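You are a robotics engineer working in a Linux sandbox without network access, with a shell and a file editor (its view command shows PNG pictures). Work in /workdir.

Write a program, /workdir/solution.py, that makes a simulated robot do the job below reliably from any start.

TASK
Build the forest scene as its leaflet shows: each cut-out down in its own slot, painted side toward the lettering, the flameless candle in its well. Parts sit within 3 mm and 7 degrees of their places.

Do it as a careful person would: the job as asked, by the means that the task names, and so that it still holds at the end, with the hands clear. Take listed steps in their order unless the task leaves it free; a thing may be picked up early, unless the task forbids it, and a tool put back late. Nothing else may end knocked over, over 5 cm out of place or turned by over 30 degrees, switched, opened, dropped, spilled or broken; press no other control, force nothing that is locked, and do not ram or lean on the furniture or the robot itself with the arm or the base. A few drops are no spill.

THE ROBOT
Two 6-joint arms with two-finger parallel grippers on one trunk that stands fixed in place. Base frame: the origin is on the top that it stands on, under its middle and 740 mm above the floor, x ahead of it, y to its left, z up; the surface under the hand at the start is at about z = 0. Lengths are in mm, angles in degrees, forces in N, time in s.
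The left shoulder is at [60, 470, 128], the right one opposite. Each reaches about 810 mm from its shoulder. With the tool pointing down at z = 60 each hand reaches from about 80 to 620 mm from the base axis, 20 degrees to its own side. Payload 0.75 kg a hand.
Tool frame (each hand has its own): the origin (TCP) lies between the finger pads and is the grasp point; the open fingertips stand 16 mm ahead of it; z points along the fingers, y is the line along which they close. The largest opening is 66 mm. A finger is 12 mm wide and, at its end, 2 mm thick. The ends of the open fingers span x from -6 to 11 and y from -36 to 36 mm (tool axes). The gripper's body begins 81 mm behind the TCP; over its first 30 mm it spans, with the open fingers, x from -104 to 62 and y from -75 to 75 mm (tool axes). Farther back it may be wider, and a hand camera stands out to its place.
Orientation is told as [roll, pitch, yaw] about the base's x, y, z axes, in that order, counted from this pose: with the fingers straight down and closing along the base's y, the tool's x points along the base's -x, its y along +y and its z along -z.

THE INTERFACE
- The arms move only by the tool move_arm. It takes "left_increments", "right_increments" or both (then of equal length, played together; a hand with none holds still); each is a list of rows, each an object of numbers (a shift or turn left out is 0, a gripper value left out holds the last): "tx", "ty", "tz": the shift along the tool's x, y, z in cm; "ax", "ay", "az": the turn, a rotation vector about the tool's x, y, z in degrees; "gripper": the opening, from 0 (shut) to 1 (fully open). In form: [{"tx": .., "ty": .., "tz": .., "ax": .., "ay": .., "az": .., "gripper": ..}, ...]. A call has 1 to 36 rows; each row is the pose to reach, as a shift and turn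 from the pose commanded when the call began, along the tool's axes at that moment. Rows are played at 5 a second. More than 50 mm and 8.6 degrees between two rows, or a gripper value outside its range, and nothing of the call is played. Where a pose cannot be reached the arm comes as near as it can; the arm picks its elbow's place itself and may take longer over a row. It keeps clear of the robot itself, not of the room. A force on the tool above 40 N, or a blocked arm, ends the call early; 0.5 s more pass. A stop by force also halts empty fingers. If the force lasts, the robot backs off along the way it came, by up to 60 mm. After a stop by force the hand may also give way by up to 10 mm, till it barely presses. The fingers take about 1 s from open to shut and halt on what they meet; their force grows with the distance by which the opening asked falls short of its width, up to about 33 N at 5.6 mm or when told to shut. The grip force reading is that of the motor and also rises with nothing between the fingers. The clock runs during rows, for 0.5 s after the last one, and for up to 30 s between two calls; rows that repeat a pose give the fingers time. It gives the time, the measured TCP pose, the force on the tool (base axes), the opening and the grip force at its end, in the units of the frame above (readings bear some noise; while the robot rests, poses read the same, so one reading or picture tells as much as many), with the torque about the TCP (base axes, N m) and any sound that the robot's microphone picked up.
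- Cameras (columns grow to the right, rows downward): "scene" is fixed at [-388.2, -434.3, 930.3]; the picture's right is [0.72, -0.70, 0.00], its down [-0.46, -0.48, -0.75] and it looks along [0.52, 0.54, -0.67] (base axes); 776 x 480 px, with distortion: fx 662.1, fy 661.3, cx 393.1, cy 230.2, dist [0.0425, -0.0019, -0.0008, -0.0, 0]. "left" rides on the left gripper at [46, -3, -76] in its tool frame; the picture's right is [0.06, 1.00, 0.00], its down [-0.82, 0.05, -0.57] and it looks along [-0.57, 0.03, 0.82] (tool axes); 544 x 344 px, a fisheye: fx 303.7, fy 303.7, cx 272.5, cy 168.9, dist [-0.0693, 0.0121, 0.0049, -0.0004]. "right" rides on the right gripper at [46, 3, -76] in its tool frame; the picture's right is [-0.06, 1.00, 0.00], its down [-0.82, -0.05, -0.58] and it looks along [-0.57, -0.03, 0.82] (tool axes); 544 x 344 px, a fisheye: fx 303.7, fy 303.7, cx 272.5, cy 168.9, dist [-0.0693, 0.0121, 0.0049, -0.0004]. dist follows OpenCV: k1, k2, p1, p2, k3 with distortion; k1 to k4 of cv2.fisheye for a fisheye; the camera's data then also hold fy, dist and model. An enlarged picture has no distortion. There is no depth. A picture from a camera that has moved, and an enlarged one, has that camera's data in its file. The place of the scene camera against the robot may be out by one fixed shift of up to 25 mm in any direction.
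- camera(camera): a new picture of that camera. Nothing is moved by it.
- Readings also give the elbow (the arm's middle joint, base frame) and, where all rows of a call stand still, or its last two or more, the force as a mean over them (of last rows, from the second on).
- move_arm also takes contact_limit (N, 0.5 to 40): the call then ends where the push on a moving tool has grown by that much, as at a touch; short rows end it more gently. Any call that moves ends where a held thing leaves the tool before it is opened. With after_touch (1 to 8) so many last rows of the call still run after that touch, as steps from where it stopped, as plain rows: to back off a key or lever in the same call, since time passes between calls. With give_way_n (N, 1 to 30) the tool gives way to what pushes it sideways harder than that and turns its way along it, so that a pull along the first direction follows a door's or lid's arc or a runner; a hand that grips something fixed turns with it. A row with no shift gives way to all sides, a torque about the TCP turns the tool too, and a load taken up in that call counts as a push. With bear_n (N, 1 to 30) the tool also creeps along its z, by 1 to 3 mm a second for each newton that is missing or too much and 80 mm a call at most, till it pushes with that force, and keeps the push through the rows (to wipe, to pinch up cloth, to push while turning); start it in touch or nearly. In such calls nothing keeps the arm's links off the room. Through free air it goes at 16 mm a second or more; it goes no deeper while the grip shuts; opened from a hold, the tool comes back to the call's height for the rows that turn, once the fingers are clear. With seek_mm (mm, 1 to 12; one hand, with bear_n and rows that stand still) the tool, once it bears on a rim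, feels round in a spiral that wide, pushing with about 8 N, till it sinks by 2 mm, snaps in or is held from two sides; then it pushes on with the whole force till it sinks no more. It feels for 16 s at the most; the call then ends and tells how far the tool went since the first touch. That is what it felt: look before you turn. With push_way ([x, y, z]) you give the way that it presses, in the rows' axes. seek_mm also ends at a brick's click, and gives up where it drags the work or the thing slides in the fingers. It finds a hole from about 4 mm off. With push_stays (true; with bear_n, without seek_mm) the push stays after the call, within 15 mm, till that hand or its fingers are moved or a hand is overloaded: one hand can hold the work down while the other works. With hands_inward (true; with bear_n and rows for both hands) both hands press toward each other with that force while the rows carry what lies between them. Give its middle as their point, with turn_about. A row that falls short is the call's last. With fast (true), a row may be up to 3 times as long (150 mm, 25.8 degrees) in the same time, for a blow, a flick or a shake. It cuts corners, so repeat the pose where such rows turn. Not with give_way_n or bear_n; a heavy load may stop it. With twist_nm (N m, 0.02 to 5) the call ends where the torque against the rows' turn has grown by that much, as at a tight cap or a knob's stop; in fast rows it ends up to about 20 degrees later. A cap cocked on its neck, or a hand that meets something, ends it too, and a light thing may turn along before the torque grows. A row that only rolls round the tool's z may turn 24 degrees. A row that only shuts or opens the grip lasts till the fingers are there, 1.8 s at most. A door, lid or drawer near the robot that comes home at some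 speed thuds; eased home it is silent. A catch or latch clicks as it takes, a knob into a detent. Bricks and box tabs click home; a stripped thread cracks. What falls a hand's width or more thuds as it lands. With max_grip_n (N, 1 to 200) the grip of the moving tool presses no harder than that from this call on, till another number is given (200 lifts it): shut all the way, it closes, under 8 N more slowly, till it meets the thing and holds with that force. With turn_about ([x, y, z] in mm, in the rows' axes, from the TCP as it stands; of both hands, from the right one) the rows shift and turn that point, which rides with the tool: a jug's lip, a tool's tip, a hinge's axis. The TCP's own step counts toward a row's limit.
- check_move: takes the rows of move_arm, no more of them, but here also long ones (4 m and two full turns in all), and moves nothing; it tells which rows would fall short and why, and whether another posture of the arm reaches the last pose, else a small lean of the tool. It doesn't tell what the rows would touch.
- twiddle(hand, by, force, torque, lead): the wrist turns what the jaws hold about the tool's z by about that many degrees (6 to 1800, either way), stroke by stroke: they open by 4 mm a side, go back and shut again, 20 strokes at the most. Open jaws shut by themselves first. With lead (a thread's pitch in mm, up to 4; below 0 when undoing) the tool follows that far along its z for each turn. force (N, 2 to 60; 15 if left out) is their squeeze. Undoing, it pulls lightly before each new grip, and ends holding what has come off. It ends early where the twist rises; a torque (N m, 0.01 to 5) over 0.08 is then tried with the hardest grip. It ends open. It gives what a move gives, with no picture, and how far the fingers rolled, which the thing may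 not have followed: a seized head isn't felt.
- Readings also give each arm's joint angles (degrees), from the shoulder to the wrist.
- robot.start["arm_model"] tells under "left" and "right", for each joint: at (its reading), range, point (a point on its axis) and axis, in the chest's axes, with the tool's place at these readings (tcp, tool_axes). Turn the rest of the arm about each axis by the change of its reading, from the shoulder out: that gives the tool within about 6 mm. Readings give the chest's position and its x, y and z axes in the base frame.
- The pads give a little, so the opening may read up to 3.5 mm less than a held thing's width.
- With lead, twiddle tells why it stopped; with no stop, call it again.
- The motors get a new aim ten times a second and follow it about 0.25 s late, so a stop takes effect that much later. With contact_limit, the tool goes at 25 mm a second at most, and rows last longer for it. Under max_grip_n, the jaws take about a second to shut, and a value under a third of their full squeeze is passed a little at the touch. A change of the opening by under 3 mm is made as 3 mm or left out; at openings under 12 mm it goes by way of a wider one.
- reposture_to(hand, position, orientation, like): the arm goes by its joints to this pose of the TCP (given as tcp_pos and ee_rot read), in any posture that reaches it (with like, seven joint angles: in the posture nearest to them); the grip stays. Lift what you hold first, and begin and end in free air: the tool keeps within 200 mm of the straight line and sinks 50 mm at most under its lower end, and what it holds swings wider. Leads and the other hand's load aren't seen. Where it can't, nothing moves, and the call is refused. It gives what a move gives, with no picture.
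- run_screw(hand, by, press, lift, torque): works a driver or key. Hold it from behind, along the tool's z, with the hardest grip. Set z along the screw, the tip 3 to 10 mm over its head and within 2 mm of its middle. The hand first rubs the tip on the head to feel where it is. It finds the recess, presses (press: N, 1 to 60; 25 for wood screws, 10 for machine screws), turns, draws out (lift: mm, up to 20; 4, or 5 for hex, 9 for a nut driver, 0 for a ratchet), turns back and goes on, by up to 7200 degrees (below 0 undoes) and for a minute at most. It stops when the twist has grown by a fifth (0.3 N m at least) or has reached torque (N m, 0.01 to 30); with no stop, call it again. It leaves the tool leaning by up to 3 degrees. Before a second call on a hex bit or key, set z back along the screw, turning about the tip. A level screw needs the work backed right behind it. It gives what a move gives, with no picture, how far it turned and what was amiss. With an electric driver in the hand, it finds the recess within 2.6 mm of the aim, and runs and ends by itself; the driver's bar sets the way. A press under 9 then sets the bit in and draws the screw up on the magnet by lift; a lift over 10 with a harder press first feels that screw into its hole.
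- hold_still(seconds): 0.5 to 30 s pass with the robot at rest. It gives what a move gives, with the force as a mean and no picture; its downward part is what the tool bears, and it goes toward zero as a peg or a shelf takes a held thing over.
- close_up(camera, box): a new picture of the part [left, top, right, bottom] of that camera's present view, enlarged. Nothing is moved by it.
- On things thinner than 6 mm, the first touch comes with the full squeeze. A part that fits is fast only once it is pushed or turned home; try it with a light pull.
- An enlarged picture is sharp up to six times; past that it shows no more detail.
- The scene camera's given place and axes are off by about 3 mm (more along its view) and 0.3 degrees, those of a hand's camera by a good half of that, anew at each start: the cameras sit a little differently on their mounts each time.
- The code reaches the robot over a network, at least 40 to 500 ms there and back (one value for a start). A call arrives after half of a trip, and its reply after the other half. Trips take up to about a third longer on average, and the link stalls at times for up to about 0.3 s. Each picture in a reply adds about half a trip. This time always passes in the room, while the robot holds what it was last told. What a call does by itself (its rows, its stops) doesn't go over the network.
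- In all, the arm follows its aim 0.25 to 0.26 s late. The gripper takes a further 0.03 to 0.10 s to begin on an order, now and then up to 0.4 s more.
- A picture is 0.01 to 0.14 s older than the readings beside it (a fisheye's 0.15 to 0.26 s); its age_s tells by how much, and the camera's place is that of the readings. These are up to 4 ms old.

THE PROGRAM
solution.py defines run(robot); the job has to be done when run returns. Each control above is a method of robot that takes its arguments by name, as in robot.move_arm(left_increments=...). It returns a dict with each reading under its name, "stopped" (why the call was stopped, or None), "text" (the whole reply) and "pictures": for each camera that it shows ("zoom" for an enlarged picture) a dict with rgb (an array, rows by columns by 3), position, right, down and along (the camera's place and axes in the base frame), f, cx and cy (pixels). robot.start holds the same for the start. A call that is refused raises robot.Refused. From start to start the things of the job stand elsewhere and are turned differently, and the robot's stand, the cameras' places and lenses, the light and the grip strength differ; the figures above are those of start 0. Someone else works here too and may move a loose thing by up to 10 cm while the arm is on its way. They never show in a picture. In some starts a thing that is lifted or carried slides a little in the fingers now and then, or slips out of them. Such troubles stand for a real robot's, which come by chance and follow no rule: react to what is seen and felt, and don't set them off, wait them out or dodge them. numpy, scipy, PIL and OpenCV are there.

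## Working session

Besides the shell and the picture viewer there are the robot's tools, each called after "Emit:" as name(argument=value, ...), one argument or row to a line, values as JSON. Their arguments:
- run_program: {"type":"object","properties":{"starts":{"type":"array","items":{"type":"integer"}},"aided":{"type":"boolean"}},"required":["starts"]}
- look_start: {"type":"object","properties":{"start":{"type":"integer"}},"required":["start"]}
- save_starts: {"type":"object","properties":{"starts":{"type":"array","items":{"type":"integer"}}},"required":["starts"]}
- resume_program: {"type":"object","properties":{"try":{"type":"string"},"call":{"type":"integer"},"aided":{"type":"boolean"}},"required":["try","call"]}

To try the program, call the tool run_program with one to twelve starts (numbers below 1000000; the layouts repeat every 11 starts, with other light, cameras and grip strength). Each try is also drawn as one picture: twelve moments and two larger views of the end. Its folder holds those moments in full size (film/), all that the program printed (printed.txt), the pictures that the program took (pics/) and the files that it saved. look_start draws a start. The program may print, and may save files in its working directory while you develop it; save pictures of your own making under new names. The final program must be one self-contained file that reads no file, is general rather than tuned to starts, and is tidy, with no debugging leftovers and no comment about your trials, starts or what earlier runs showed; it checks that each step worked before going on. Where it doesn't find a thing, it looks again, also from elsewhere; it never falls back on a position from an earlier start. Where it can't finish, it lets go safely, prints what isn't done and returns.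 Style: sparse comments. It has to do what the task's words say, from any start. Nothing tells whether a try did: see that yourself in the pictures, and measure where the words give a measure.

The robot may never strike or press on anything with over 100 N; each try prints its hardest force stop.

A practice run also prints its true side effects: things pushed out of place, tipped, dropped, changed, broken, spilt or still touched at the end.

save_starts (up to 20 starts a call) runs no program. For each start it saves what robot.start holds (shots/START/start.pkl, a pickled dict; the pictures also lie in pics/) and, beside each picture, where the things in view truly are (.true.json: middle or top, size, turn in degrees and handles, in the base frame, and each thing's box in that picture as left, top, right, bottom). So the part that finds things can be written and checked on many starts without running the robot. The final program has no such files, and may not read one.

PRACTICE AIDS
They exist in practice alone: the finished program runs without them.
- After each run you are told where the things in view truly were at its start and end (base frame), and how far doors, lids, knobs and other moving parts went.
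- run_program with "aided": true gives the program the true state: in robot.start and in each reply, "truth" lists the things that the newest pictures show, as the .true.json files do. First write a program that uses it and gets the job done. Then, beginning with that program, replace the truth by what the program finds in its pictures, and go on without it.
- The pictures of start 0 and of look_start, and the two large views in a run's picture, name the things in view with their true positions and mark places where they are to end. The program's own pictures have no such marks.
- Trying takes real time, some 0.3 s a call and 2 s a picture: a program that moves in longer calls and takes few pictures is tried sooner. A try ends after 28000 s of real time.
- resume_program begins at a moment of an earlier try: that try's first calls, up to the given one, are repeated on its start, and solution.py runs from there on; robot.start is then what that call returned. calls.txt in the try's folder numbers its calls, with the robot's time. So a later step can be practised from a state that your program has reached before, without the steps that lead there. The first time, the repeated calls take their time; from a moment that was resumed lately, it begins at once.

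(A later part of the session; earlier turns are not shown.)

```bash
cd /workdir && cat src/a_geometry.py
```

```text
"""Builds the forest scene: six cut-outs into their slots and the candle into its well.

Units are mm and degrees. Poses are 4x4 matrices in the robot's base frame.
"""
import cv2
import numpy as np
from scipy.optimize import least_squares
from scipy.spatial.transform import Rotation

inv, norm = np.linalg.inv, np.linalg.norm


class Trouble(Exception):
    """A step did not work."""


# ---------------------------------------------------------------- poses

def pose(R, p=(0, 0, 0)):
    T = np.eye(4)
    T[:3, :3], T[:3, 3] = R, p
    return T


def shift(x, y, z):
    return pose(np.eye(3), (x, y, z))


def turn(axis, degrees):
    c, s = np.cos(np.radians(degrees)), np.sin(np.radians(degrees))
    i, j = {"x": (1, 2), "y": (2, 0), "z": (0, 1)}[axis]
    T = np.eye(4)
    T[i, i], T[i, j], T[j, i], T[j, j] = c, -s, s, c
    return T


def twist(v):
    return pose(Rotation.from_rotvec(v[3:], degrees=True).as_matrix(), v[:3])


def untwist(T):
    return np.r_[T[:3, 3], Rotation.from_matrix(T[:3, :3]).as_rotvec(degrees=True)]


def apply(T, P):
    return np.asarray(P, float) @ T[:3, :3].T + T[:3, 3]


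def unit(v):
    return v / (norm(v, axis=-1, keepdims=True) + 1e-12)


def yaw_of(T):
    return np.degrees(np.arctan2(T[1, 0], T[0, 0]))


def tilt_of(T):
    return np.degrees(np.arccos(np.clip(T[2, 2], -1, 1)))


def level(T, z):
    return shift(T[0, 3], T[1, 3], z) @ turn("z", yaw_of(T))


def between(A, B, t):
    return A @ twist(untwist(inv(A) @ B) * t)


# ---------------------------------------------------------------- shapes

class Prism:
    """A polygon drawn out from low to high along one axis."""

    def __init__(self, outline, axis, low, high):
        self.outline = np.array(outline, float)
        self.axis, self.low, self.high = axis, low, high
        self.plane = [k for k in range(3) if k != axis]
        self.box = np.array([self.lift(self.outline.min(0), low), self.lift(self.outline.max(0), high)])
        self.origin = self.outline.min(0) - 20
        w, h = ((self.outline.max(0) + 20 - self.origin) * 4).astype(int)
        mask = np.zeros((h + 1, w + 1), np.uint8)
        cv2.fillPoly(mask, [np.round((self.outline - self.origin) * 4).astype(np.int32)], 1)
        self.field = (cv2.distanceTransform(1 - mask, cv2.DIST_L2, 5) - cv2.distanceTransform(mask, cv2.DIST_L2, 5)) / 4

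    def lift(self, flat, height):
        return np.insert(np.asarray(flat, float), self.axis, height, axis=-1)

    def flat_distance(self, flat):
        u = (flat - self.origin) * 4
        c = np.clip(u, 0, np.array(self.field.shape[::-1]) - 1)
        k = np.round(c).astype(int)
        return self.field[k[..., 1], k[..., 0]] + norm(u - c, axis=-1) / 4

    def distance(self, P):
        a = self.flat_distance(P[..., self.plane])
        b = np.maximum(self.low - P[..., self.axis], P[..., self.axis] - self.high)
        return np.hypot(np.maximum(a, 0), np.maximum(b, 0)) + np.minimum(np.maximum(a, b), 0)

    def hides(self, eye, P, margin):
        ray = eye - P + 1e-9
        a, b = (self.box[0] - margin - P) / ray, (self.box[1] + margin - P) / ray
        near, far = np.minimum(a, b).max(1).clip(0, 1), np.maximum(a, b).min(1).clip(0, 1)
        hit = far > near
        t = near[hit, None] + (far - near)[hit, None] * np.linspace(0.01, 0.99, 32)
        hit[hit] = (self.distance(P[hit, None] + ray[hit, None] * t[..., None]) < margin).any(1)
        return hit

    def points(self, step):
        """Points all over its surface."""
        rim = np.vstack([spaced(a, b, step) for a, b in sides(self.outline)] + [self.outline])
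        lo, hi = self.outline.min(0), self.outline.max(0)
        grid = np.mgrid[lo[0]:hi[0]:2 * step, lo[1]:hi[1]:2 * step].reshape(2, -1).T
        grid = grid[self.flat_distance(grid) < 0]
        heights = np.linspace(self.low, self.high, int((self.high - self.low) / (2 * step)) + 2)
        return np.vstack([self.lift(rim, h) for h in heights] + [self.lift(grid, h) for h in (self.low, self.high)])


def sides(outline):
    outline = np.asarray(outline, float)
    return list(zip(outline, np.roll(outline, -1, 0)))


def spaced(a, b, step):
    n = max(1, round(norm(b - a) / step))
    return a + (b - a) * ((np.arange(n) + 0.5) / n)[:, None]


def rectangle(x, y, half_x, half_y):
    return [(x - half_x, y - half_y), (x + half_x, y - half_y), (x + half_x, y + half_y), (x - half_x, y + half_y)]


def circle(x, y, radius, corners=24, phase=0.0):
    a = (np.arange(corners) + phase) * 2 * np.pi / corners
    return np.c_[x + radius * np.cos(a), y + radius * np.sin(a)]


class Edges:
    """Points on a thing's edges, with the normals of the faces that meet there and the side that is darker."""

    def __init__(self, rows=()):
        self.rows = list(rows)

    def add(self, a, b, faces, step=2.0, weight=1.0, dark=(0, 0, 0)):
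        a, b = np.asarray(a, float), np.asarray(b, float)
        points = spaced(a, b, step)
        for p in points:
            self.rows.append(np.r_[p, unit(b - a), faces[0], faces[1], dark, weight * norm(b - a) / len(points)])
        return self

    def table(self, T=np.eye(4)):
        table = np.array(self.rows)
        table[:, 3:15] = (table[:, 3:15].reshape(-1, 4, 3) @ T[:3, :3].T).reshape(-1, 12)
        table[:, :3] = apply(T, table[:, :3])
        return table


class Model:
    """A rigid thing: its edges, and the solids (prism, pose) that it is made of."""

    def __init__(self, edges, solids):
        self.edges, self.solids = edges, solids

    def points(self, step):
        return np.vstack([apply(T, prism.points(step)) for prism, T in self.solids])

    def at(self, T):
        return [(prism, T @ S) for prism, S in self.solids]

    def plus(self, other, T):
        return Model(np.vstack([self.edges, Edges(other.edges).table(T)]), self.solids + other.at(T))


def outward(a, b):
    return unit(np.array([b[1] - a[1], a[0] - b[0]]))


def plate(outline):
    """A cut-out: x to the right as seen from the painted side, y into it, z up from the foot of its tab."""
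    prism, edges = Prism(outline, 1, -THICK / 2, THICK / 2), Edges()
    rim = sides(outline)
    for (a, b), (_, c) in zip(rim, rim[1:] + rim[:1]):
        n, m = prism.lift(outward(a, b), 0), prism.lift(outward(b, c), 0)
        for y, weight in ((-THICK / 2 - 0.15, 0.4), (THICK / 2, 1)):  # the paint blurs the front edge
            edges.add(prism.lift(a, y), prism.lift(b, y), (n, (0, np.sign(y), 0)), weight=weight)
        if n @ m < 0.95:
            edges.add(prism.lift(b, -2.2), prism.lift(b, 2.2), (n, m), step=1.1, weight=2)
    return Model(edges.table(), [(prism, np.eye(4))])


def board(half_x, half_y, height, holes, hole_weight=1.0):
    """A block with chamfered holes; its frame lies in the middle of its top."""
    outline, up, edges = rectangle(0, 0, half_x, half_y), np.array([0, 0, 1.0]), Edges()
    for a, b in sides(outline):
        edges.add(np.r_[a, 0], np.r_[b, 0], (up, up), step=2.5)
    for hole in holes:
        for a, b in sides(hole):
            n = np.r_[outward(a, b), 0]
            slope = unit(up - n)
            edges.add(np.r_[a, -CHAMFER], np.r_[b, -CHAMFER], (slope, slope), weight=hole_weight, dark=-n)
            edges.add(np.r_[a, 0] + CHAMFER * n, np.r_[b, 0] + CHAMFER * n, (up, up), 4, 0.3 * hole_weight)
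    return Model(edges.table(), [(Prism(outline, 2, -height, -CHAMFER - 0.3), np.eye(4))])


# ---------------------------------------------------------------- the kit

THICK, TAB_DEPTH, CHAMFER = 6.0, 12.0, 1.0
BASE_TOP, RACK_TOP, RACK_FLOOR = 30.0, 16.0, 6.0
CANDLE_RADIUS, CANDLE_TOP = 19.0, 26.0
FIR_HALF = [(15, 0), (15, 18), (4, 18), (4, 24), (25, 22), (10, 41), (20, 39), (8, 57.5), (15, 56), (5.5, 74),
            (10.5, 73), (4, 91), (6, 89.5)]
OUTLINES = {
    "mountain": [(-60, 0), (60, 0), (60, 14), (72, 14), (72, 86), (58, 110), (48, 102), (26, 142), (6, 114), (-4, 120),
                 (-16, 108), (-38, 130), (-56, 102), (-72, 90), (-72, 14), (-60, 14)],
    "forest": [(-45, 0), (45, 0), (45, 14), (54, 14), (54, 44), (46.3, 44), (43.2, 50), (47, 48), (39, 74), (31, 48),
               (34.8, 50), (31.9, 44), (29.4, 44), (23.2, 60.9), (27, 59), (19, 96), (11, 59), (14.8, 60.9), (8.6, 44),
               (7.6, 44), (3.1, 53.9), (7, 51.9), (-1, 82), (-9, 51.9), (-5.1, 53.9), (-9.7, 44), (-16.7, 64.6),
               (-13, 62.7), (-21, 104), (-29, 62.7), (-25.2, 64.6), (-31.6, 46), (-35.7, 56.5), (-32, 54.6), (-40, 88),
               (-48, 54.6), (-44.3, 56.5), (-49.5, 44), (-54, 44), (-54, 14), (-45, 14)],
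    "fir": FIR_HALF + [(0, 106)] + [(-x, z) for x, z in FIR_HALF[::-1]],
    "cabin": [(-30, 0), (30, 0), (30, 18), (27, 18), (27, 44.3), (33, 44), (20, 58), (20, 71), (12, 71), (12, 66.5),
              (0, 78), (-33, 44), (-27, 44.3), (-27, 18), (-30, 18)],
    "moose": [(-27, 0), (27, 0), (27, 18), (10, 18), (11, 36), (16, 43), (19, 38), (21, 44), (29, 41), (32, 45),
              (24, 54), (28, 58), (31, 67), (26, 63), (24, 69), (20, 63), (16, 69), (14, 63), (9, 66), (11, 58),
              (14.5, 55), (4, 57), (-6, 53), (-21, 53), (-26, 47), (-24, 28), (-25, 18), (-27, 18)],
    "bear": [(-23, 0), (23, 0), (23, 14), (24, 14), (24, 26), (26, 35), (22, 44), (10, 48), (-3, 46), (-9, 48),
             (-16, 44), (-18, 47.5), (-21, 47.5), (-22, 42), (-30, 35), (-28, 31), (-17, 30), (-15, 24), (-16, 18),
             (-23, 18)],
}
ORDER = ["mountain", "candle", "forest", "fir", "cabin", "moose", "bear"]
PLACES = {"mountain": (0, 54), "candle": (58, 18), "forest": (-32, 18), "fir": (-62, -18), "cabin": (52, -18),
          "moose": (-35, -54), "bear": (45, -54)}
RACKS = [{"mountain": (0, 85), "cabin": (-15, 0), "bear": (30, -85)},
         {"forest": (0, 85), "fir": (-30, 0), "moose": (20, -85)}]
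HALF_TAB = {name: max(x for x, z in outline if z == 0) for name, outline in OUTLINES.items()}
MIDDLE = {name: max(z for x, z in outline) / 2 for name, outline in OUTLINES.items()}


def slot(name, x, y, play=0.6):
    return rectangle(x, y, HALF_TAB[name] + play, THICK / 2 + 0.35)


def candle():
    """Its frame lies in the middle of its foot."""
    outline, edges = circle(0, 0, CANDLE_RADIUS - 0.1), Edges()
    for a, b in sides(outline):
        n = np.r_[outward(a, b), 0]
        edges.add(np.r_[a, CANDLE_TOP - 0.4], np.r_[b, CANDLE_TOP - 0.4], ((0, 0, 1), n), dark=n)
        edges.add(np.r_[a, 0], np.r_[b, 0], ((0, 0, -1), n), weight=0.4)
    flame = Prism(circle(0, 0, 4.5, 8), 2, CANDLE_TOP, CANDLE_TOP + 20)
    return Model(edges.table(), [(Prism(outline, 2, 0, CANDLE_TOP), np.eye(4)), (flame, np.eye(4))])


PARTS = {"candle": candle(), **{name: plate(outline) for name, outline in OUTLINES.items()}}
BASE = board(95, 70, BASE_TOP, [slot(name, *PLACES[name]) for name in OUTLINES]
             + [circle(*PLACES["candle"], 20.1, 16, 0.5)])
RACK_BOARDS = [board(72, 105, RACK_TOP, [slot(name, *xy, 2) for name, xy in rack.items()], 0.5) for rack in RACKS]


class Board:
    """The base or a rack: where it stands, its seats, and the parts on it with their poses."""

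    def __init__(self, name, model, top, places, depth, full=False):
        self.name, self.model, self.top, self.depth, self.T = name, model, top, depth, None
        self.seats = {part: shift(*xy, -depth) for part, xy in places.items()}
        self.holds = dict(self.seats) if full else {}

    def filled(self):
        model = self.model
        for part, T in self.holds.items():
            model = model.plus(PARTS[part], T)
        return model

    def standing(self, T, without=None):
        return [solid for part, S in self.holds.items() if part != without for solid in PARTS[part].at(T @ S)]
```

```bash
cd /workdir && cat src/b_vision.py
```

```text
# ---------------------------------------------------------------- pictures

class View:
    """A picture and its camera. Pixels in the mask show the robot's own fingers."""

    def __init__(self, picture, correction=np.eye(4)):
        self.data, self.rgb = picture, np.asarray(picture["rgb"])
        axes = Rotation.from_matrix(np.c_[picture["right"], picture["down"], picture["along"]]).as_matrix()
        self.T = correction @ pose(axes, picture["position"])
        self.size = np.array(self.rgb.shape[1::-1])
        self.mask = np.zeros(self.rgb.shape[:2], np.uint8)
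        self.blurs = {}

    @property
    def eye(self):
        return self.T[:3, 3]

    def project(self, P):
        c = self.data
        x, y, z = np.moveaxis((np.asarray(P, float) - self.eye) @ self.T[:3, :3], -1, 0)
        if c.get("model") == "fisheye":
            r = np.hypot(x, y) + 1e-9
            t, k = np.arctan2(r, z), c["dist"]
            s = t * (1 + k[0] * t ** 2 + k[1] * t ** 4 + k[2] * t ** 6 + k[3] * t ** 8) / r
            u, v = x * s, y * s
        else:
            z = np.maximum(z, 1.0)
            u, v = x / z, y / z
            if "dist" in c:
                k, r2 = c["dist"], np.minimum(u * u + v * v, 1.5)
                s = 1 + k[0] * r2 + k[1] * r2 ** 2 + k[4] * r2 ** 3
                u, v = (u * s + 2 * k[2] * u * v + k[3] * (r2 + 2 * u * u),
                        v * s + 2 * k[3] * u * v + k[2] * (r2 + 2 * v * v))
        return np.stack([c["cx"] - 0.5 + c["f"] * u, c["cy"] - 0.5 + c.get("fy", c["f"]) * v], -1)

    def shows(self, u, border=3):
        k = np.clip(np.round(u), 0, self.size - 1).astype(int)
        return ((u >= border) & (u < self.size - border)).all(-1) & (self.mask[k[..., 1], k[..., 0]] == 0)

    def sample(self, u, blur=0.7):
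        if blur not in self.blurs:
            self.blurs[blur] = cv2.GaussianBlur(self.rgb.astype(np.float32), (0, 0), blur)
        return cv2.remap(self.blurs[blur], np.ascontiguousarray(u, np.float32), None, cv2.INTER_LINEAR,
                         borderMode=cv2.BORDER_REPLICATE)

    def box(self, P, radius):
        """The square of the picture that holds a ball around a point."""
        half = min(radius * self.data["f"] / norm(P - self.eye), self.size[1] / 2 - 1)
        u = self.project(P).clip(half, self.size - half)
        return [*(u - half), *(u + half)]

    def cover(self, P):
        cv2.fillConvexPoly(self.mask, cv2.convexHull(self.project(P).clip(-4000, 4000).astype(np.int32)), 1)

    def flatten(self, T, half_x, half_y, step):
        """The plane z = 0 of T as seen from above, and where it is in view."""
        x, y = np.meshgrid(np.arange(-half_x, half_x + step / 2, step), np.arange(-half_y, half_y + step / 2, step))
        u = self.project(apply(T, np.stack([x, y, 0 * x], -1)))
        pixels = step * self.data["f"] / norm(T[:3, 3] - self.eye)
        return self.sample(u, 0.7 if pixels < 3 else 1.5), self.shows(u)


def hidden(solids, eye, P, margin):
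    out = np.zeros(len(P), bool)
    for prism, T in solids:
        back = inv(T)
        out |= prism.hides(apply(back, eye), apply(back, P), margin)
    return out


def seen_edges(view, model, T, blockers, margin=0.8):
    """The model's edge points in view: their rows, pixels, normals in the picture, and pixels per mm."""
    e = model.edges
    P = apply(T, e[:, :3])
    u = view.project(P)
    ray = unit(apply(inv(T), view.eye) - e[:, :3])
    ok = view.shows(u) & (np.maximum((ray * e[:, 6:9]).sum(1), (ray * e[:, 9:12]).sum(1)) > 0.02)
    ok &= np.abs((ray * e[:, 3:6]).sum(1)) < 0.97
    ok[ok] = ~hidden(model.at(T), view.eye, P[ok], -0.35)
    ok[ok] = ~hidden(blockers, view.eye, P[ok], margin)
    e, P, u = e[ok], P[ok], u[ok]
    slope = np.stack([view.project(P + 0.1 * T[:3, k]) - u for k in range(3)], -1) * 10
    along = unit(np.einsum("nij,nj->ni", slope, e[:, 3:6]))
    normal = np.c_[-along[:, 1], along[:, 0]]
    return e, u, normal, np.einsum("ni,nij->nj", normal, slope)


def find_edges(view, model, T, blockers, spread):
    """Looks across each edge point for the nearest steps in colour: how far off they are and how clear."""
    e, u, normal, push = seen_edges(view, model, T, blockers)
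    if not len(e):
        return None
    scale = norm(push, axis=1)
    sigma = np.hypot(spread, 0.45 / scale)
    step = np.maximum(0.5, sigma * scale / 5)
    offsets = np.arange(-17, 18) * step[:, None]
    line = u[:, None] + normal[:, None] * offsets[..., None]
    blur = 0.7 if np.median(step) < 1.2 else 1.5 if np.median(step) < 2.5 else 3.0
    aside = (np.c_[normal[:, 1], -normal[:, 0]] * np.clip(0.4 * scale, 1, 3)[:, None])[:, None]
    colour = sum(view.sample(line + k * aside, blur) for k in (-1, 0, 1)) / 3
    change = (colour[:, 2:] - colour[:, :-2]) * (max(blur, 1.1) / step)[:, None, None]
    size = norm(change, axis=2)
    a, b, c = size[:, :-2], size[:, 1:-1], size[:, 2:]
    place = offsets[:, 2:-2] + step[:, None] * np.clip(0.5 * (a - c) / (a - 2 * b + c - 1e-6), -1, 1)
    contrast = b / (5 + 0.075 * colour[:, 2:-2].mean(2))
    clear = contrast ** 3 / (1 + contrast ** 3) * (1 + 0.25 * np.log1p(contrast)) * ((b >= a) & (b > c))
    clear *= view.shows(line[:, 2:-2], 2)
    darker = np.sign((push * e[:, 12:15]).sum(1))
    clear[darker[:, None] * change[:, 1:-1].sum(2) > 0] = 0
    best = np.argsort(-clear * np.exp(-0.2 * (place / (sigma * scale)[:, None]) ** 2), 1)[:, :4]
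    place, clear = np.take_along_axis(place, best, 1) / scale[:, None], np.take_along_axis(clear, best, 1)
    push = push / scale[:, None]
    return np.c_[push, np.radians(np.cross(e[:, :3], push))], place, clear, sigma, e[:, 15]


class Fit:
    """A model's pose from its edges. share is the part of the visible edges that was found, length is theirs."""

    def __init__(self, model, T, views, blockers=(), loose=(5, 3), spreads=(3, 1.5, 0.7, 0.3, 0.15), start=None):
        loose = np.asarray(loose, float)
        prior = loose if loose.ndim == 2 else np.diag(np.repeat(loose, 6 // len(loose)) ** -2.0)
        self.T, self.info, self.share, self.length = T if start is None else start, prior, 0.0, 0.0
        for spread in spreads:
            found = [f for f in (find_edges(view, model, self.T, blockers, spread) for view in views) if f]
            if not found:
                return
            J, place, clear, sigma, length = (np.concatenate(part) for part in zip(*found))
            off, v = untwist(inv(T) @ self.T), np.zeros(6)
            for _ in range(8):
                like = clear * np.exp(-0.5 * ((place - (J @ v)[:, None]) / sigma[:, None]) ** 2)
                total = like.sum(1)
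                w = total / (total + 0.2) * length / 8 / sigma ** 2
                self.info = J.T @ (J * w[:, None]) + prior
                v = np.linalg.solve(self.info, J.T @ (w * (like * place).sum(1) / (total + 1e-9)) - prior @ off)
            self.T = self.T @ twist(v)
        near = np.abs(place - (J @ v)[:, None]) < 1.5 * sigma[:, None] + 0.15
        self.length = length.sum()
        self.share = (np.minimum((clear * near).max(1) / 0.6, 1) * length).sum() / self.length
        self.cov = inv(self.info)

    def merit(self):
        """The share, marked down where little is in view."""
        return self.share * self.length / (self.length + 60)


def search(view, edges, around, reach, yaws, step=2.0, count=1):
    """The best matches of the edges at z = 0 in the plane of a pose, over shifts and turns."""
    e = edges[(np.abs(edges[:, 2]) <= CHAMFER + 0.1) & (np.abs(edges[:, 5]) < 0.1)]
    half = int(norm(e[:, :2], axis=1).max() / step) + 4
    span = [(int(r / step) + half) * step for r in np.broadcast_to(reach, 2)]
    image, ok = view.flatten(around, *span, step)
    image = np.log(image + 20)
    gx, gy = (cv2.Sobel(image, -1, *d, scale=1 / 8) for d in ((1, 0), (0, 1)))
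    ok = cv2.erode(ok.astype(np.uint8), np.ones((3, 3)))
    gain = ok / ((gx * gx + gy * gy).sum(2) + 0.06 ** 2)
    size = np.sqrt(3 * gain)
    field = np.dstack([(gx * gx - gy * gy).sum(2) * gain, 2 * (gx * gy).sum(2) * gain,
                       gx.mean(2) * size, gy.mean(2) * size]).astype(np.float32)
    field = cv2.GaussianBlur(field, (0, 0), 0.8) - cv2.GaussianBlur(field, (0, 0), 4)
    hits = []
    for yaw in yaws:
        t = Edges(e).table(turn("z", yaw))
        k = np.round(t[:, :2] / step).astype(int) + half
        pattern = np.zeros((2 * half + 1, 2 * half + 1, 4), np.float32)
        np.add.at(pattern, (k[:, 1], k[:, 0]),
                  np.c_[t[:, 4] ** 2 - t[:, 3] ** 2, -2 * t[:, 3] * t[:, 4], -t[:, 12:14]] * t[:, 15:])
        score = cv2.matchTemplate(field, pattern, cv2.TM_CCORR) / e[:, 15].sum()
        for _ in range(count):
            _, value, _, (i, j) = cv2.minMaxLoc(score)
            hits.append((value, (i + half) * step - span[0], (j + half) * step - span[1], yaw))
            cv2.circle(score, (i, j), int(20 / step), -1, -1)
    best = []
    for hit in sorted(hits, reverse=True):
        if len(best) < count and all(np.hypot(hit[1] - b[1], hit[2] - b[2]) > 15
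                                     or abs((hit[3] - b[3] + 180) % 360 - 180) > 12 for b in best):
            best.append(hit)
    return [around @ shift(x, y, 0) @ turn("z", yaw) for _, x, y, yaw in best]


BOARD_JOLTS = [(0, 0, 0, 3, 0, 0), (0, 3.5, 0, 0, 0, 0), (0, 2, 0, -3, 0, 0)]


def polish(model, T, views, blockers, loose, jolts, spreads=(1.5, 1, 0.7, 0.4)):
    """The best fit from several starts, since one edge of a thin plate is easily taken for the other."""
    starts = [T] + [T @ twist(np.multiply(sign, jolt)) for jolt in jolts for sign in (-1, 1)]
    return max((Fit(model, T, views, blockers, loose, spreads, start) for start in starts), key=Fit.merit)


def spot_board(view, board, around, reach, blockers=()):
    model = board.filled()
    hits = search(view, board.model.edges, level(around, board.top), reach, range(0, 360, 4), 2.5, 6)
    fit = max((Fit(model, T, [view], blockers, (20, 3), (5, 3, 1.5, 0.8)) for T in hits), key=Fit.merit)
    return polish(model, fit.T, [view], blockers, (20, 3), BOARD_JOLTS)


def spot_plate(view, name, T, reach, turns, blockers=()):
    """A cut-out near a pose, shifted and turned in its own plane."""
    side = np.sign(apply(inv(T), view.eye)[1])
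    face = shift(0, side * THICK / 2, MIDDLE[name]) @ turn("x", -side * 90)
    hits = search(view, Edges(PARTS[name].edges).table(inv(face)), T @ face, reach, turns, 1.5, 4)
    fit = max((Fit(PARTS[name], hit @ inv(face), [view], blockers, (15, 3), (3, 1.5, 0.8)) for hit in hits), key=Fit.merit)
    return Fit(PARTS[name], fit.T, [view], blockers, (15, 3), (1.5, 0.7, 0.4))


def spot_finger(view, side, T):
    """The tool near a pose, shifted and turned in the plane of its pads."""
    jolts = [(0, 0, 7, 0, 0, 0), (0, 0, 14, 0, 0, 0), (6, 0, 0, 0, 0, 0), (1, 0, 0, 0, -7, 0), (2, 0, 0, 0, -14, 0)]
    return polish(FLANKS[side], T, [view], (), (10, 0.02, 10, 0.02, 10, 0.02), jolts, (3, 1.5, 0.7, 0.4))


def spot_seated(view, name, seat, blockers):
    """A part in its seat, or caught on the rim of it."""
    half = HALF_TAB.get(name, CANDLE_RADIUS)
    starts = [seat, seat @ shift(0, 0, TAB_DEPTH)]
    for side, rise in ((-1, 5), (1, 5), (-1, 12), (1, 12)):
        tilt = np.degrees(np.arctan(rise / 2 / half))
        starts.append(seat @ shift(side * (half + 1.5), 0, TAB_DEPTH) @ turn("y", -side * tilt) @ shift(-side * half, 0, 0))
    loose = (3, 3, 3, 4, 4, 0.1) if name == "candle" else (3, 0.4, 3, 1.5, 4, 0.4)
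    fits = [Fit(PARTS[name], T, [view], blockers, loose, (2, 1, 0.6, 0.4)) for T in starts]
    return max(fits, key=lambda fit: fit.merit() + 0.05 * (fit is fits[0]))


def has_flame(view, T):
    top = view.sample(view.project(apply(T, np.c_[circle(0, 0, 14), np.full(24, CANDLE_TOP)]))[None])[0]
    flame = view.sample(view.project(apply(T, [(0, 0, CANDLE_TOP + z) for z in (6, 9, 12)]))[None])[0]
    top, flame = np.median(top, 0) + 1, np.median(flame, 0) + 1
    return top.min() > 0.65 * top.max() and flame[2] / flame[0] < 0.75 * top[2] / top[0]


def spot_candle(view, around, reach):
    """The white disc with a flame on it that best fits the candle, or None."""
    around = shift(*around[:2, 3], 0)
    image, ok = view.flatten(shift(0, 0, CANDLE_TOP) @ around, *reach, 2.0)
    white = cv2.GaussianBlur(np.log(image.min(2) + 15), (0, 0), 1.5)
    inner, outer = (np.sort([np.roll(white, np.round(p).astype(int), (0, 1)) for p in circle(0, 0, radius / 2, 12)], 0)
                    for radius in (12, 27))
    score, fits = (inner[3] - outer[-4]) * ok, []
    for _ in range(30):
        i, j = cv2.minMaxLoc(score)[3]
        cv2.circle(score, (i, j), 12, -9, -1)
        fits.append(Fit(PARTS["candle"], around @ shift(2 * i - reach[0], 2 * j - reach[1], 0), [view], (),
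                        (10, 10, 3, 0.5, 0.5, 0.1), (3, 1.5, 0.7)))
    return max((fit for fit in fits if fit.merit() > 0.45 and has_flame(view, fit.T)), key=Fit.merit, default=None)
```

```bash
cd /workdir && cat src/c_arm.py src/d_room.py
```

```text
# ---------------------------------------------------------------- the arms

LINKS = [shift(0, 0, 0), shift(60, 0, 300), shift(0, 0, 300), shift(0, 0, 0), shift(0, 0, 0), shift(0, 0, 200)]
LIMITS = np.array([[-170, -100, 14, -120, 12, -168], [170, 64, 168, 120, 121, 168]])
DOWN = np.diag([-1.0, 1, -1, 1])


def finger_outline(corners, signs):
    edges = Edges()
    for sign in signs:
        P = np.multiply(corners, (1, sign, 1))
        for a, b in zip(P, P[1:]):
            edges.add(a, b, ((0, 1, 0), (0, -1, 0)), step=1.5, dark=np.cross((0, 1, 0), b - a))
    return Model(edges.table(), [])


# the open fingers as their own camera sees them, and either finger on a cut-out as it is seen from outside
JAWS = finger_outline([(-9.8, 33, -33), (-1.5, 33, 16.3), (8.8, 33, 16.2), (24.3, 33, -33)], (-1, 1))
FLANKS = {sign: finger_outline([(-19, 27, -30), (-1.35, 5.5, 16.35), (8.65, 5.5, 16.35), (17.8, 27, -30)], [sign])
          for sign in (-1, 1)}


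class Chain:
    """An arm's kinematics; sign is -1 for the left arm and 1 for the right."""

    def __init__(self, sign):
        self.signs = np.array([sign, 1, 1, sign, 1, sign])
        self.shoulder = np.array([60.0, -470 * sign, 128])

    def frames(self, q):
        T, out = shift(*self.shoulder), []
        for axis, angle, link in zip("zyyzyz", q * self.signs, LINKS):
            T = T @ turn(axis, angle)
            out.append(T)
            T = T @ link
        return out + [T]

    def tool(self, q):
        return self.frames(q)[-1]

    def jacobian(self, q):
        """The tool's twist in its own axes for a degree of each joint."""
        *joints, tool = self.frames(q)
        joints = inv(tool) @ np.array(joints)
        axes = joints[range(6), :3, [2, 1, 1, 2, 1, 2]] * self.signs[:, None]
        return np.c_[np.radians(np.cross(joints[:, :3, 3], axes)), axes].T

    def joints(self, T):
        """The elbow-up posture for a pose of the tool; far poses give a stretched arm."""
        x, y, z = apply(T, (0, 0, -200)) - self.shoulder
        upper, bend, far = np.hypot(60, 300), np.arctan2(60, 300), norm((x, y, z))
        elbow = np.arccos(np.clip((far ** 2 - upper ** 2 - 300 ** 2) / (600 * upper), -1, 1))
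        lift = np.arctan2(np.hypot(x, y), z) - np.arctan2(300 * np.sin(elbow), upper + 300 * np.cos(elbow))
        q = np.degrees([np.arctan2(y, x), lift - bend, elbow + bend])
        W = inv(turn("z", q[0]) @ turn("y", q[1] + q[2])) @ T
        wrist = np.degrees([np.arctan2(W[1, 2], W[0, 2]), np.arccos(np.clip(W[2, 2], -1, 1)),
                            np.arctan2(W[2, 1], -W[2, 0])])
        return np.r_[q, wrist] * self.signs

    def azimuth(self, P):
        return np.degrees(np.arctan2(P[1] - self.shoulder[1], P[0] - self.shoulder[0]))

    def reaches(self, T):
        q = self.joints(T)
        return bool(((q > LIMITS[0]) & (q < LIMITS[1])).all())


class Arm(Chain):
    """Plays postures as rows and allows for the joints' sag, friction and zero errors."""

    def __init__(self, robot, side):
        super().__init__(-1 if side == "left" else 1)
        self.robot, self.side = robot, side
        sign = self.signs[0]
        self.mount = shift(46.65, 3.43 * sign, -76.9) @ turn("z", 90 + 3.46 * sign) @ turn("x", -35.12)
        self.askew, self.whole = np.eye(4), None
        self.offset, self.trim, self.way = np.zeros(6), np.zeros((2, 6)), np.ones(6)
        self.take(robot.start)
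        self.aim, self.goal = self.read, self.read

    def take(self, reply):
        angles = Rotation.from_euler("xyz", reply[self.side + "_ee_rot"], degrees=True)
        self.read = self.joints(pose(angles.as_matrix(), reply[self.side + "_tcp_pos"]) @ DOWN)
        self.width = reply[self.side + "_width"]

    @property
    def q(self):
        return self.read + self.offset

    @property
    def T(self):
        return self.tool(self.q)

    def lag(self, q, way):
        """How far the joints come to rest from their aims after moving that way."""
        arm = norm(self.tool(q)[:2, 3] - self.shoulder[:2])
        sag = np.array([0, 0.0028 * arm - 0.05, 0.3, 0, 0.1, 0])
        friction = np.array([0.13, 0.55 + 0.0011 * arm, 0.4, 0.13, 0.25, 0.1])
        return sag - way * friction + np.where(way > 0, *self.trim)

    def reposture(self, T):
        """Goes by the joints, and thereby makes the commanded pose known."""
        aim = self.joints(T) - self.offset
        T = self.tool(aim)
        angles = Rotation.from_matrix((T @ DOWN)[:3, :3]).as_euler("xyz", degrees=True)
        self.take(self.robot.reposture_to(hand=self.side, position=T[:3, 3].tolist(), orientation=angles.tolist(),
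                                          like=np.insert(aim, 2, 0).tolist()))
        self.aim, self.goal = aim, self.q

    def play(self, aims, opening=None):
        """False where the robot stopped on the way."""
        poses, last = [], self.aim
        for aim in aims:
            step = untwist(inv(self.tool(last)) @ self.tool(aim))
            n = int(max(norm(step[:3]) / 40, norm(step[3:]) / 7.5)) + 1
            poses += [last + (aim - last) * k / n for k in range(1, n + 1)]
            last = aim
        while poses:
            back, rows = inv(self.tool(self.aim)), []
            while poses and len(rows) < 36:
                v = untwist(back @ self.tool(poses[0]))
                if norm(v[3:]) > 165:
                    break
                self.aim = poses.pop(0)
                rows.append(dict(zip(("tx", "ty", "tz", "ax", "ay", "az"), np.r_[v[:3] / 10, v[3:]].tolist())))
                if opening is not None:
                    rows[-1]["gripper"] = opening / 66
            reply = self.robot.move_arm(**{self.side + "_increments": rows})
            self.take(reply)
            if reply["stopped"] or "out of reach" in reply["text"]:
                self.aim, self.goal = self.read, self.q
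                return False
        return True

    def follow(self, path, opening=None, rest=2, free=True):
        """Follows postures. Moves in free air teach it the lag."""
        aims = []
        for q in path:
            self.way = np.where(np.abs(q - self.goal) > 0.02, np.sign(q - self.goal), self.way)
            aims.append(q - self.offset - self.lag(q, self.way))
            self.goal = q
        went = self.play(aims + aims[-1:] * rest, opening)
        if went and free:
            self.trim[(self.way < 0).astype(int), range(6)] += 0.35 * np.clip(self.q - self.goal, -0.6, 0.6)
        return went

    def line(self, T, step=12.0):
        start = self.tool(self.goal)
        v = untwist(inv(start) @ T)
        n = int(max(norm(v[:3]), 4 * norm(v[3:])) / step) + 1
        return [self.joints(between(start, T, t)) for t in np.arange(1, n + 1) / n]

    def go(self, T, opening=None, step=12.0, rest=2, free=True):
        return self.follow(self.line(T, step), opening, rest, free)

    def nudge(self, error, frame, weights):
        """Takes up a small error of a frame that rides on the tool, with as little joint motion as will do."""
        J, C = self.jacobian(self.q).T, inv(frame)
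        J = np.c_[(J[:, :3] + np.cross(np.radians(J[:, 3:]), frame[:3, 3])) @ C[:3, :3].T, J[:, 3:] @ C[:3, :3].T].T
        A = J * np.asarray(weights)[:, None]
        change = np.linalg.solve(A.T @ A + np.diag([1, 4, 3, 1, 1, 0.2]), A.T @ (error * weights))
        return np.where(np.abs(change) > 0.03, change, 0)

    def settle(self, T, frame=np.eye(4), within=(0.7, 0.7, 1.5, 1, 1, 1), tries=4):
        """Corrects until the readings put that frame of the tool within these errors of T."""
        for _ in range(tries):
            error = untwist(inv(self.T @ frame) @ T)
            if (np.abs(error) < within).all():
                return
            self.goal = self.q
            self.follow([self.q + self.nudge(error, frame, 1 / np.array(within))], rest=1)

    def grip(self, opening):
        self.play([self.aim] * 4, opening)

    def look(self, box=None):
        """A picture from the hand's camera, or a part of it enlarged."""
        reply = self.robot.close_up(camera=self.side, box=[float(v) for v in box]) if box else self.robot.camera(camera=self.side)
        view = View(reply["pictures"]["zoom" if box else self.side], self.T @ inv(self.tool(self.read) @ self.askew))
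        view.tool = view.T @ inv(self.mount) @ self.askew
        for side in (-1, 1):
            P = finger(self.width - 1, side)
            view.cover(apply(view.tool, np.vstack([P[P[:, 2] > -46], [(20, side * 90, -50), (-60, side * 90, -50),
                                                                     (-60, side * (self.width / 2), -50)]])))
        self.whole = self.whole if box else view
        return view

    def align(self):
        """Finds how the camera really sits, from its picture of the open fingers."""
        self.grip(66)
        view = self.look()
        view.mask[:] = 0
        fit = Fit(JAWS, view.tool, [view], (), (3, 0.2), (2, 1, 0.5, 0.3, 0.2))
        if fit.share > 0.7:
            self.askew = self.askew @ inv(view.tool) @ fit.T
        return fit.share > 0.7


# ---------------------------------------------------------------- keeping clear

# a finger's cross-sections: z, from x, to x, thickness
FINGER = np.array([(16, -2, 9.5, 2.5), (0, -7, 12, 10), (-20, -15, 17, 21), (-44, -26, 27, 27.5), (-74, -26, 29, 27.5)])
PAD = np.array([3.5, 0, 8])
BODY = np.vstack([Prism(rectangle((x0 + x1) / 2, 0, (x1 - x0) / 2, y), 2, z0, z1).points(9)
                  for x0, x1, y, z0, z1 in [(-37, 34, 77, -100, -74), (40, 64, 12, -105, -74),
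                                            (-113, -38, 22, -139, -97), (-35, 35, 35, -235, -135)]])
SAFE_HEIGHT, MIDFIELD = 185, (260, 230)
# the arms' feet, the camera pole and the row of leaflets
FIXTURES = [(Prism(circle(0, 0, 105, 12), 2, -20, 25), shift(60, y, 0)) for y in (-470, 470)]
FIXTURES += [(Prism(circle(0, 0, 70, 12), 2, 0, 170), shift(60, y, 0)) for y in (-470, 470)]
FIXTURES += [(Prism(circle(0, 0, 45, 12), 2, 0, 95), np.eye(4)),
             (Prism(circle(0, 0, 26, 12), 2, 0, 700), shift(0, 0, 70) @ turn("y", -18)),
             (Prism([(430, -20), (550, 275), (620, 275), (620, -20)], 1, -900, 900), np.eye(4))]


def finger(opening, side):
    points = []
    for z in (16, 12, 8, 4, 0, -5, -10, -15, -20, -26, -32, -38, -44, -54, -64):
        x0, x1, thick = (np.interp(-z, -FINGER[:, 0], FINGER[:, k]) for k in (1, 2, 3))
        points += [(x, side * (opening / 2 + y), z) for x in np.linspace(x0, x1, int((x1 - x0) / 6) + 2)
                   for y in (0, thick / 2, thick)]
    return np.array(points)


def gripper(opening):
    return np.vstack([finger(opening, -1), finger(opening, 1), BODY])


def clearances(poses, points, solids, most=40.0):
    """For each pose, how far its points stay from the table and the solids."""
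    poses = np.asarray(poses)
    P = points @ poses[:, :3, :3].transpose(0, 2, 1) + poses[:, None, :3, 3]
    gap = np.minimum(P[..., 2], most)
    low, high = P.min(1), P.max(1)
    for prism, T in solids:
        corners = apply(T, np.stack(np.meshgrid(*prism.box.T), -1).reshape(-1, 3))
        a, b = corners.min(0) - most, corners.max(0) + most
        for k in np.flatnonzero(((high > a) & (low < b)).all(1)):
            near = ((P[k] > a) & (P[k] < b)).all(1)
            gap[k, near] = np.minimum(gap[k, near], prism.distance(apply(inv(T), P[k, near])))
    return gap.min(1)


def raised(arm, q, height):
    """The posture with the tool at that height at least, drawn in toward the shoulder where it has to be."""
    T = arm.tool(q)
    T[2, 3] = max(T[2, 3], height)
    inward = unit(np.r_[arm.shoulder[:2] - T[:2, 3], 0])
    for pull in range(0, 200, 4):
        if arm.joints(shift(*pull * inward) @ T)[2] > LIMITS[0, 2] + 10:
            break
    return np.clip(arm.joints(shift(*pull * inward) @ T), *LIMITS)


def swing(arm, a, b, step=30.0):
    """Postures from a to b, with a soft start and stop."""
    v = [untwist(inv(arm.tool(a + (b - a) * t)) @ arm.tool(a + (b - a) * (t + 0.25))) for t in np.arange(4) / 4]
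    n = int(1.3 * 4 * max(max(norm(u[:3]), 5 * norm(u[3:])) for u in v) / step) + 1
    t = np.arange(1, n + 1) / n
    return list(a + (b - a) * (t - 0.05 * np.sin(2 * np.pi * t))[:, None]) if np.abs(b - a).max() > 0.2 else []


def climb(arm, q, height):
    """Postures from q straight up to that height."""
    z = arm.tool(q)[2, 3]
    return [q] + [raised(arm, q, h) for h in np.linspace(z, height, int((height - z) / 18) + 2)[1:] if height > z + 1]


def route(arm, a, b, points, solids):
    """Postures that take the tool's points from a to b: up, over everything and down."""
    safe = SAFE_HEIGHT - min((points @ arm.tool(q)[2, :3]).min() for q in (a, b))
    best, best_gap = None, 6
    for height in safe + np.array([0, 35, -35, 70, -70, -105]):
        rising, sinking = climb(arm, a, height), climb(arm, b, height)
        drawn_in = [T for leg in (rising, sinking) for T in map(arm.tool, leg) if norm((T - arm.tool(leg[0]))[:2, 3]) > 3]
        most = clearances(drawn_in, points, solids).min() + 8 if drawn_in else np.inf
        mean = (rising[-1] + sinking[-1]) / 2
        inner = np.r_[arm.joints(shift(*MIDFIELD, height) @ pose(arm.tool(mean)[:3, :3]))[:3], mean[3:]]
        for stops in ([rising[-1], sinking[-1]], [rising[-1], inner, sinking[-1]]):
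            across = rising[-1:] + [q for p, r in zip(stops, stops[1:]) for q in swing(arm, p, r)]
            gap = min(most, clearances([arm.tool(q) for q in across], points, solids).min())
            if gap > best_gap + 1:
                best, best_gap = rising[1:-1] + across + sinking[::-1], gap
            if gap >= 20:
                return best
    if best is None:
        raise Trouble("there is no free way for the hand")
    return best
```

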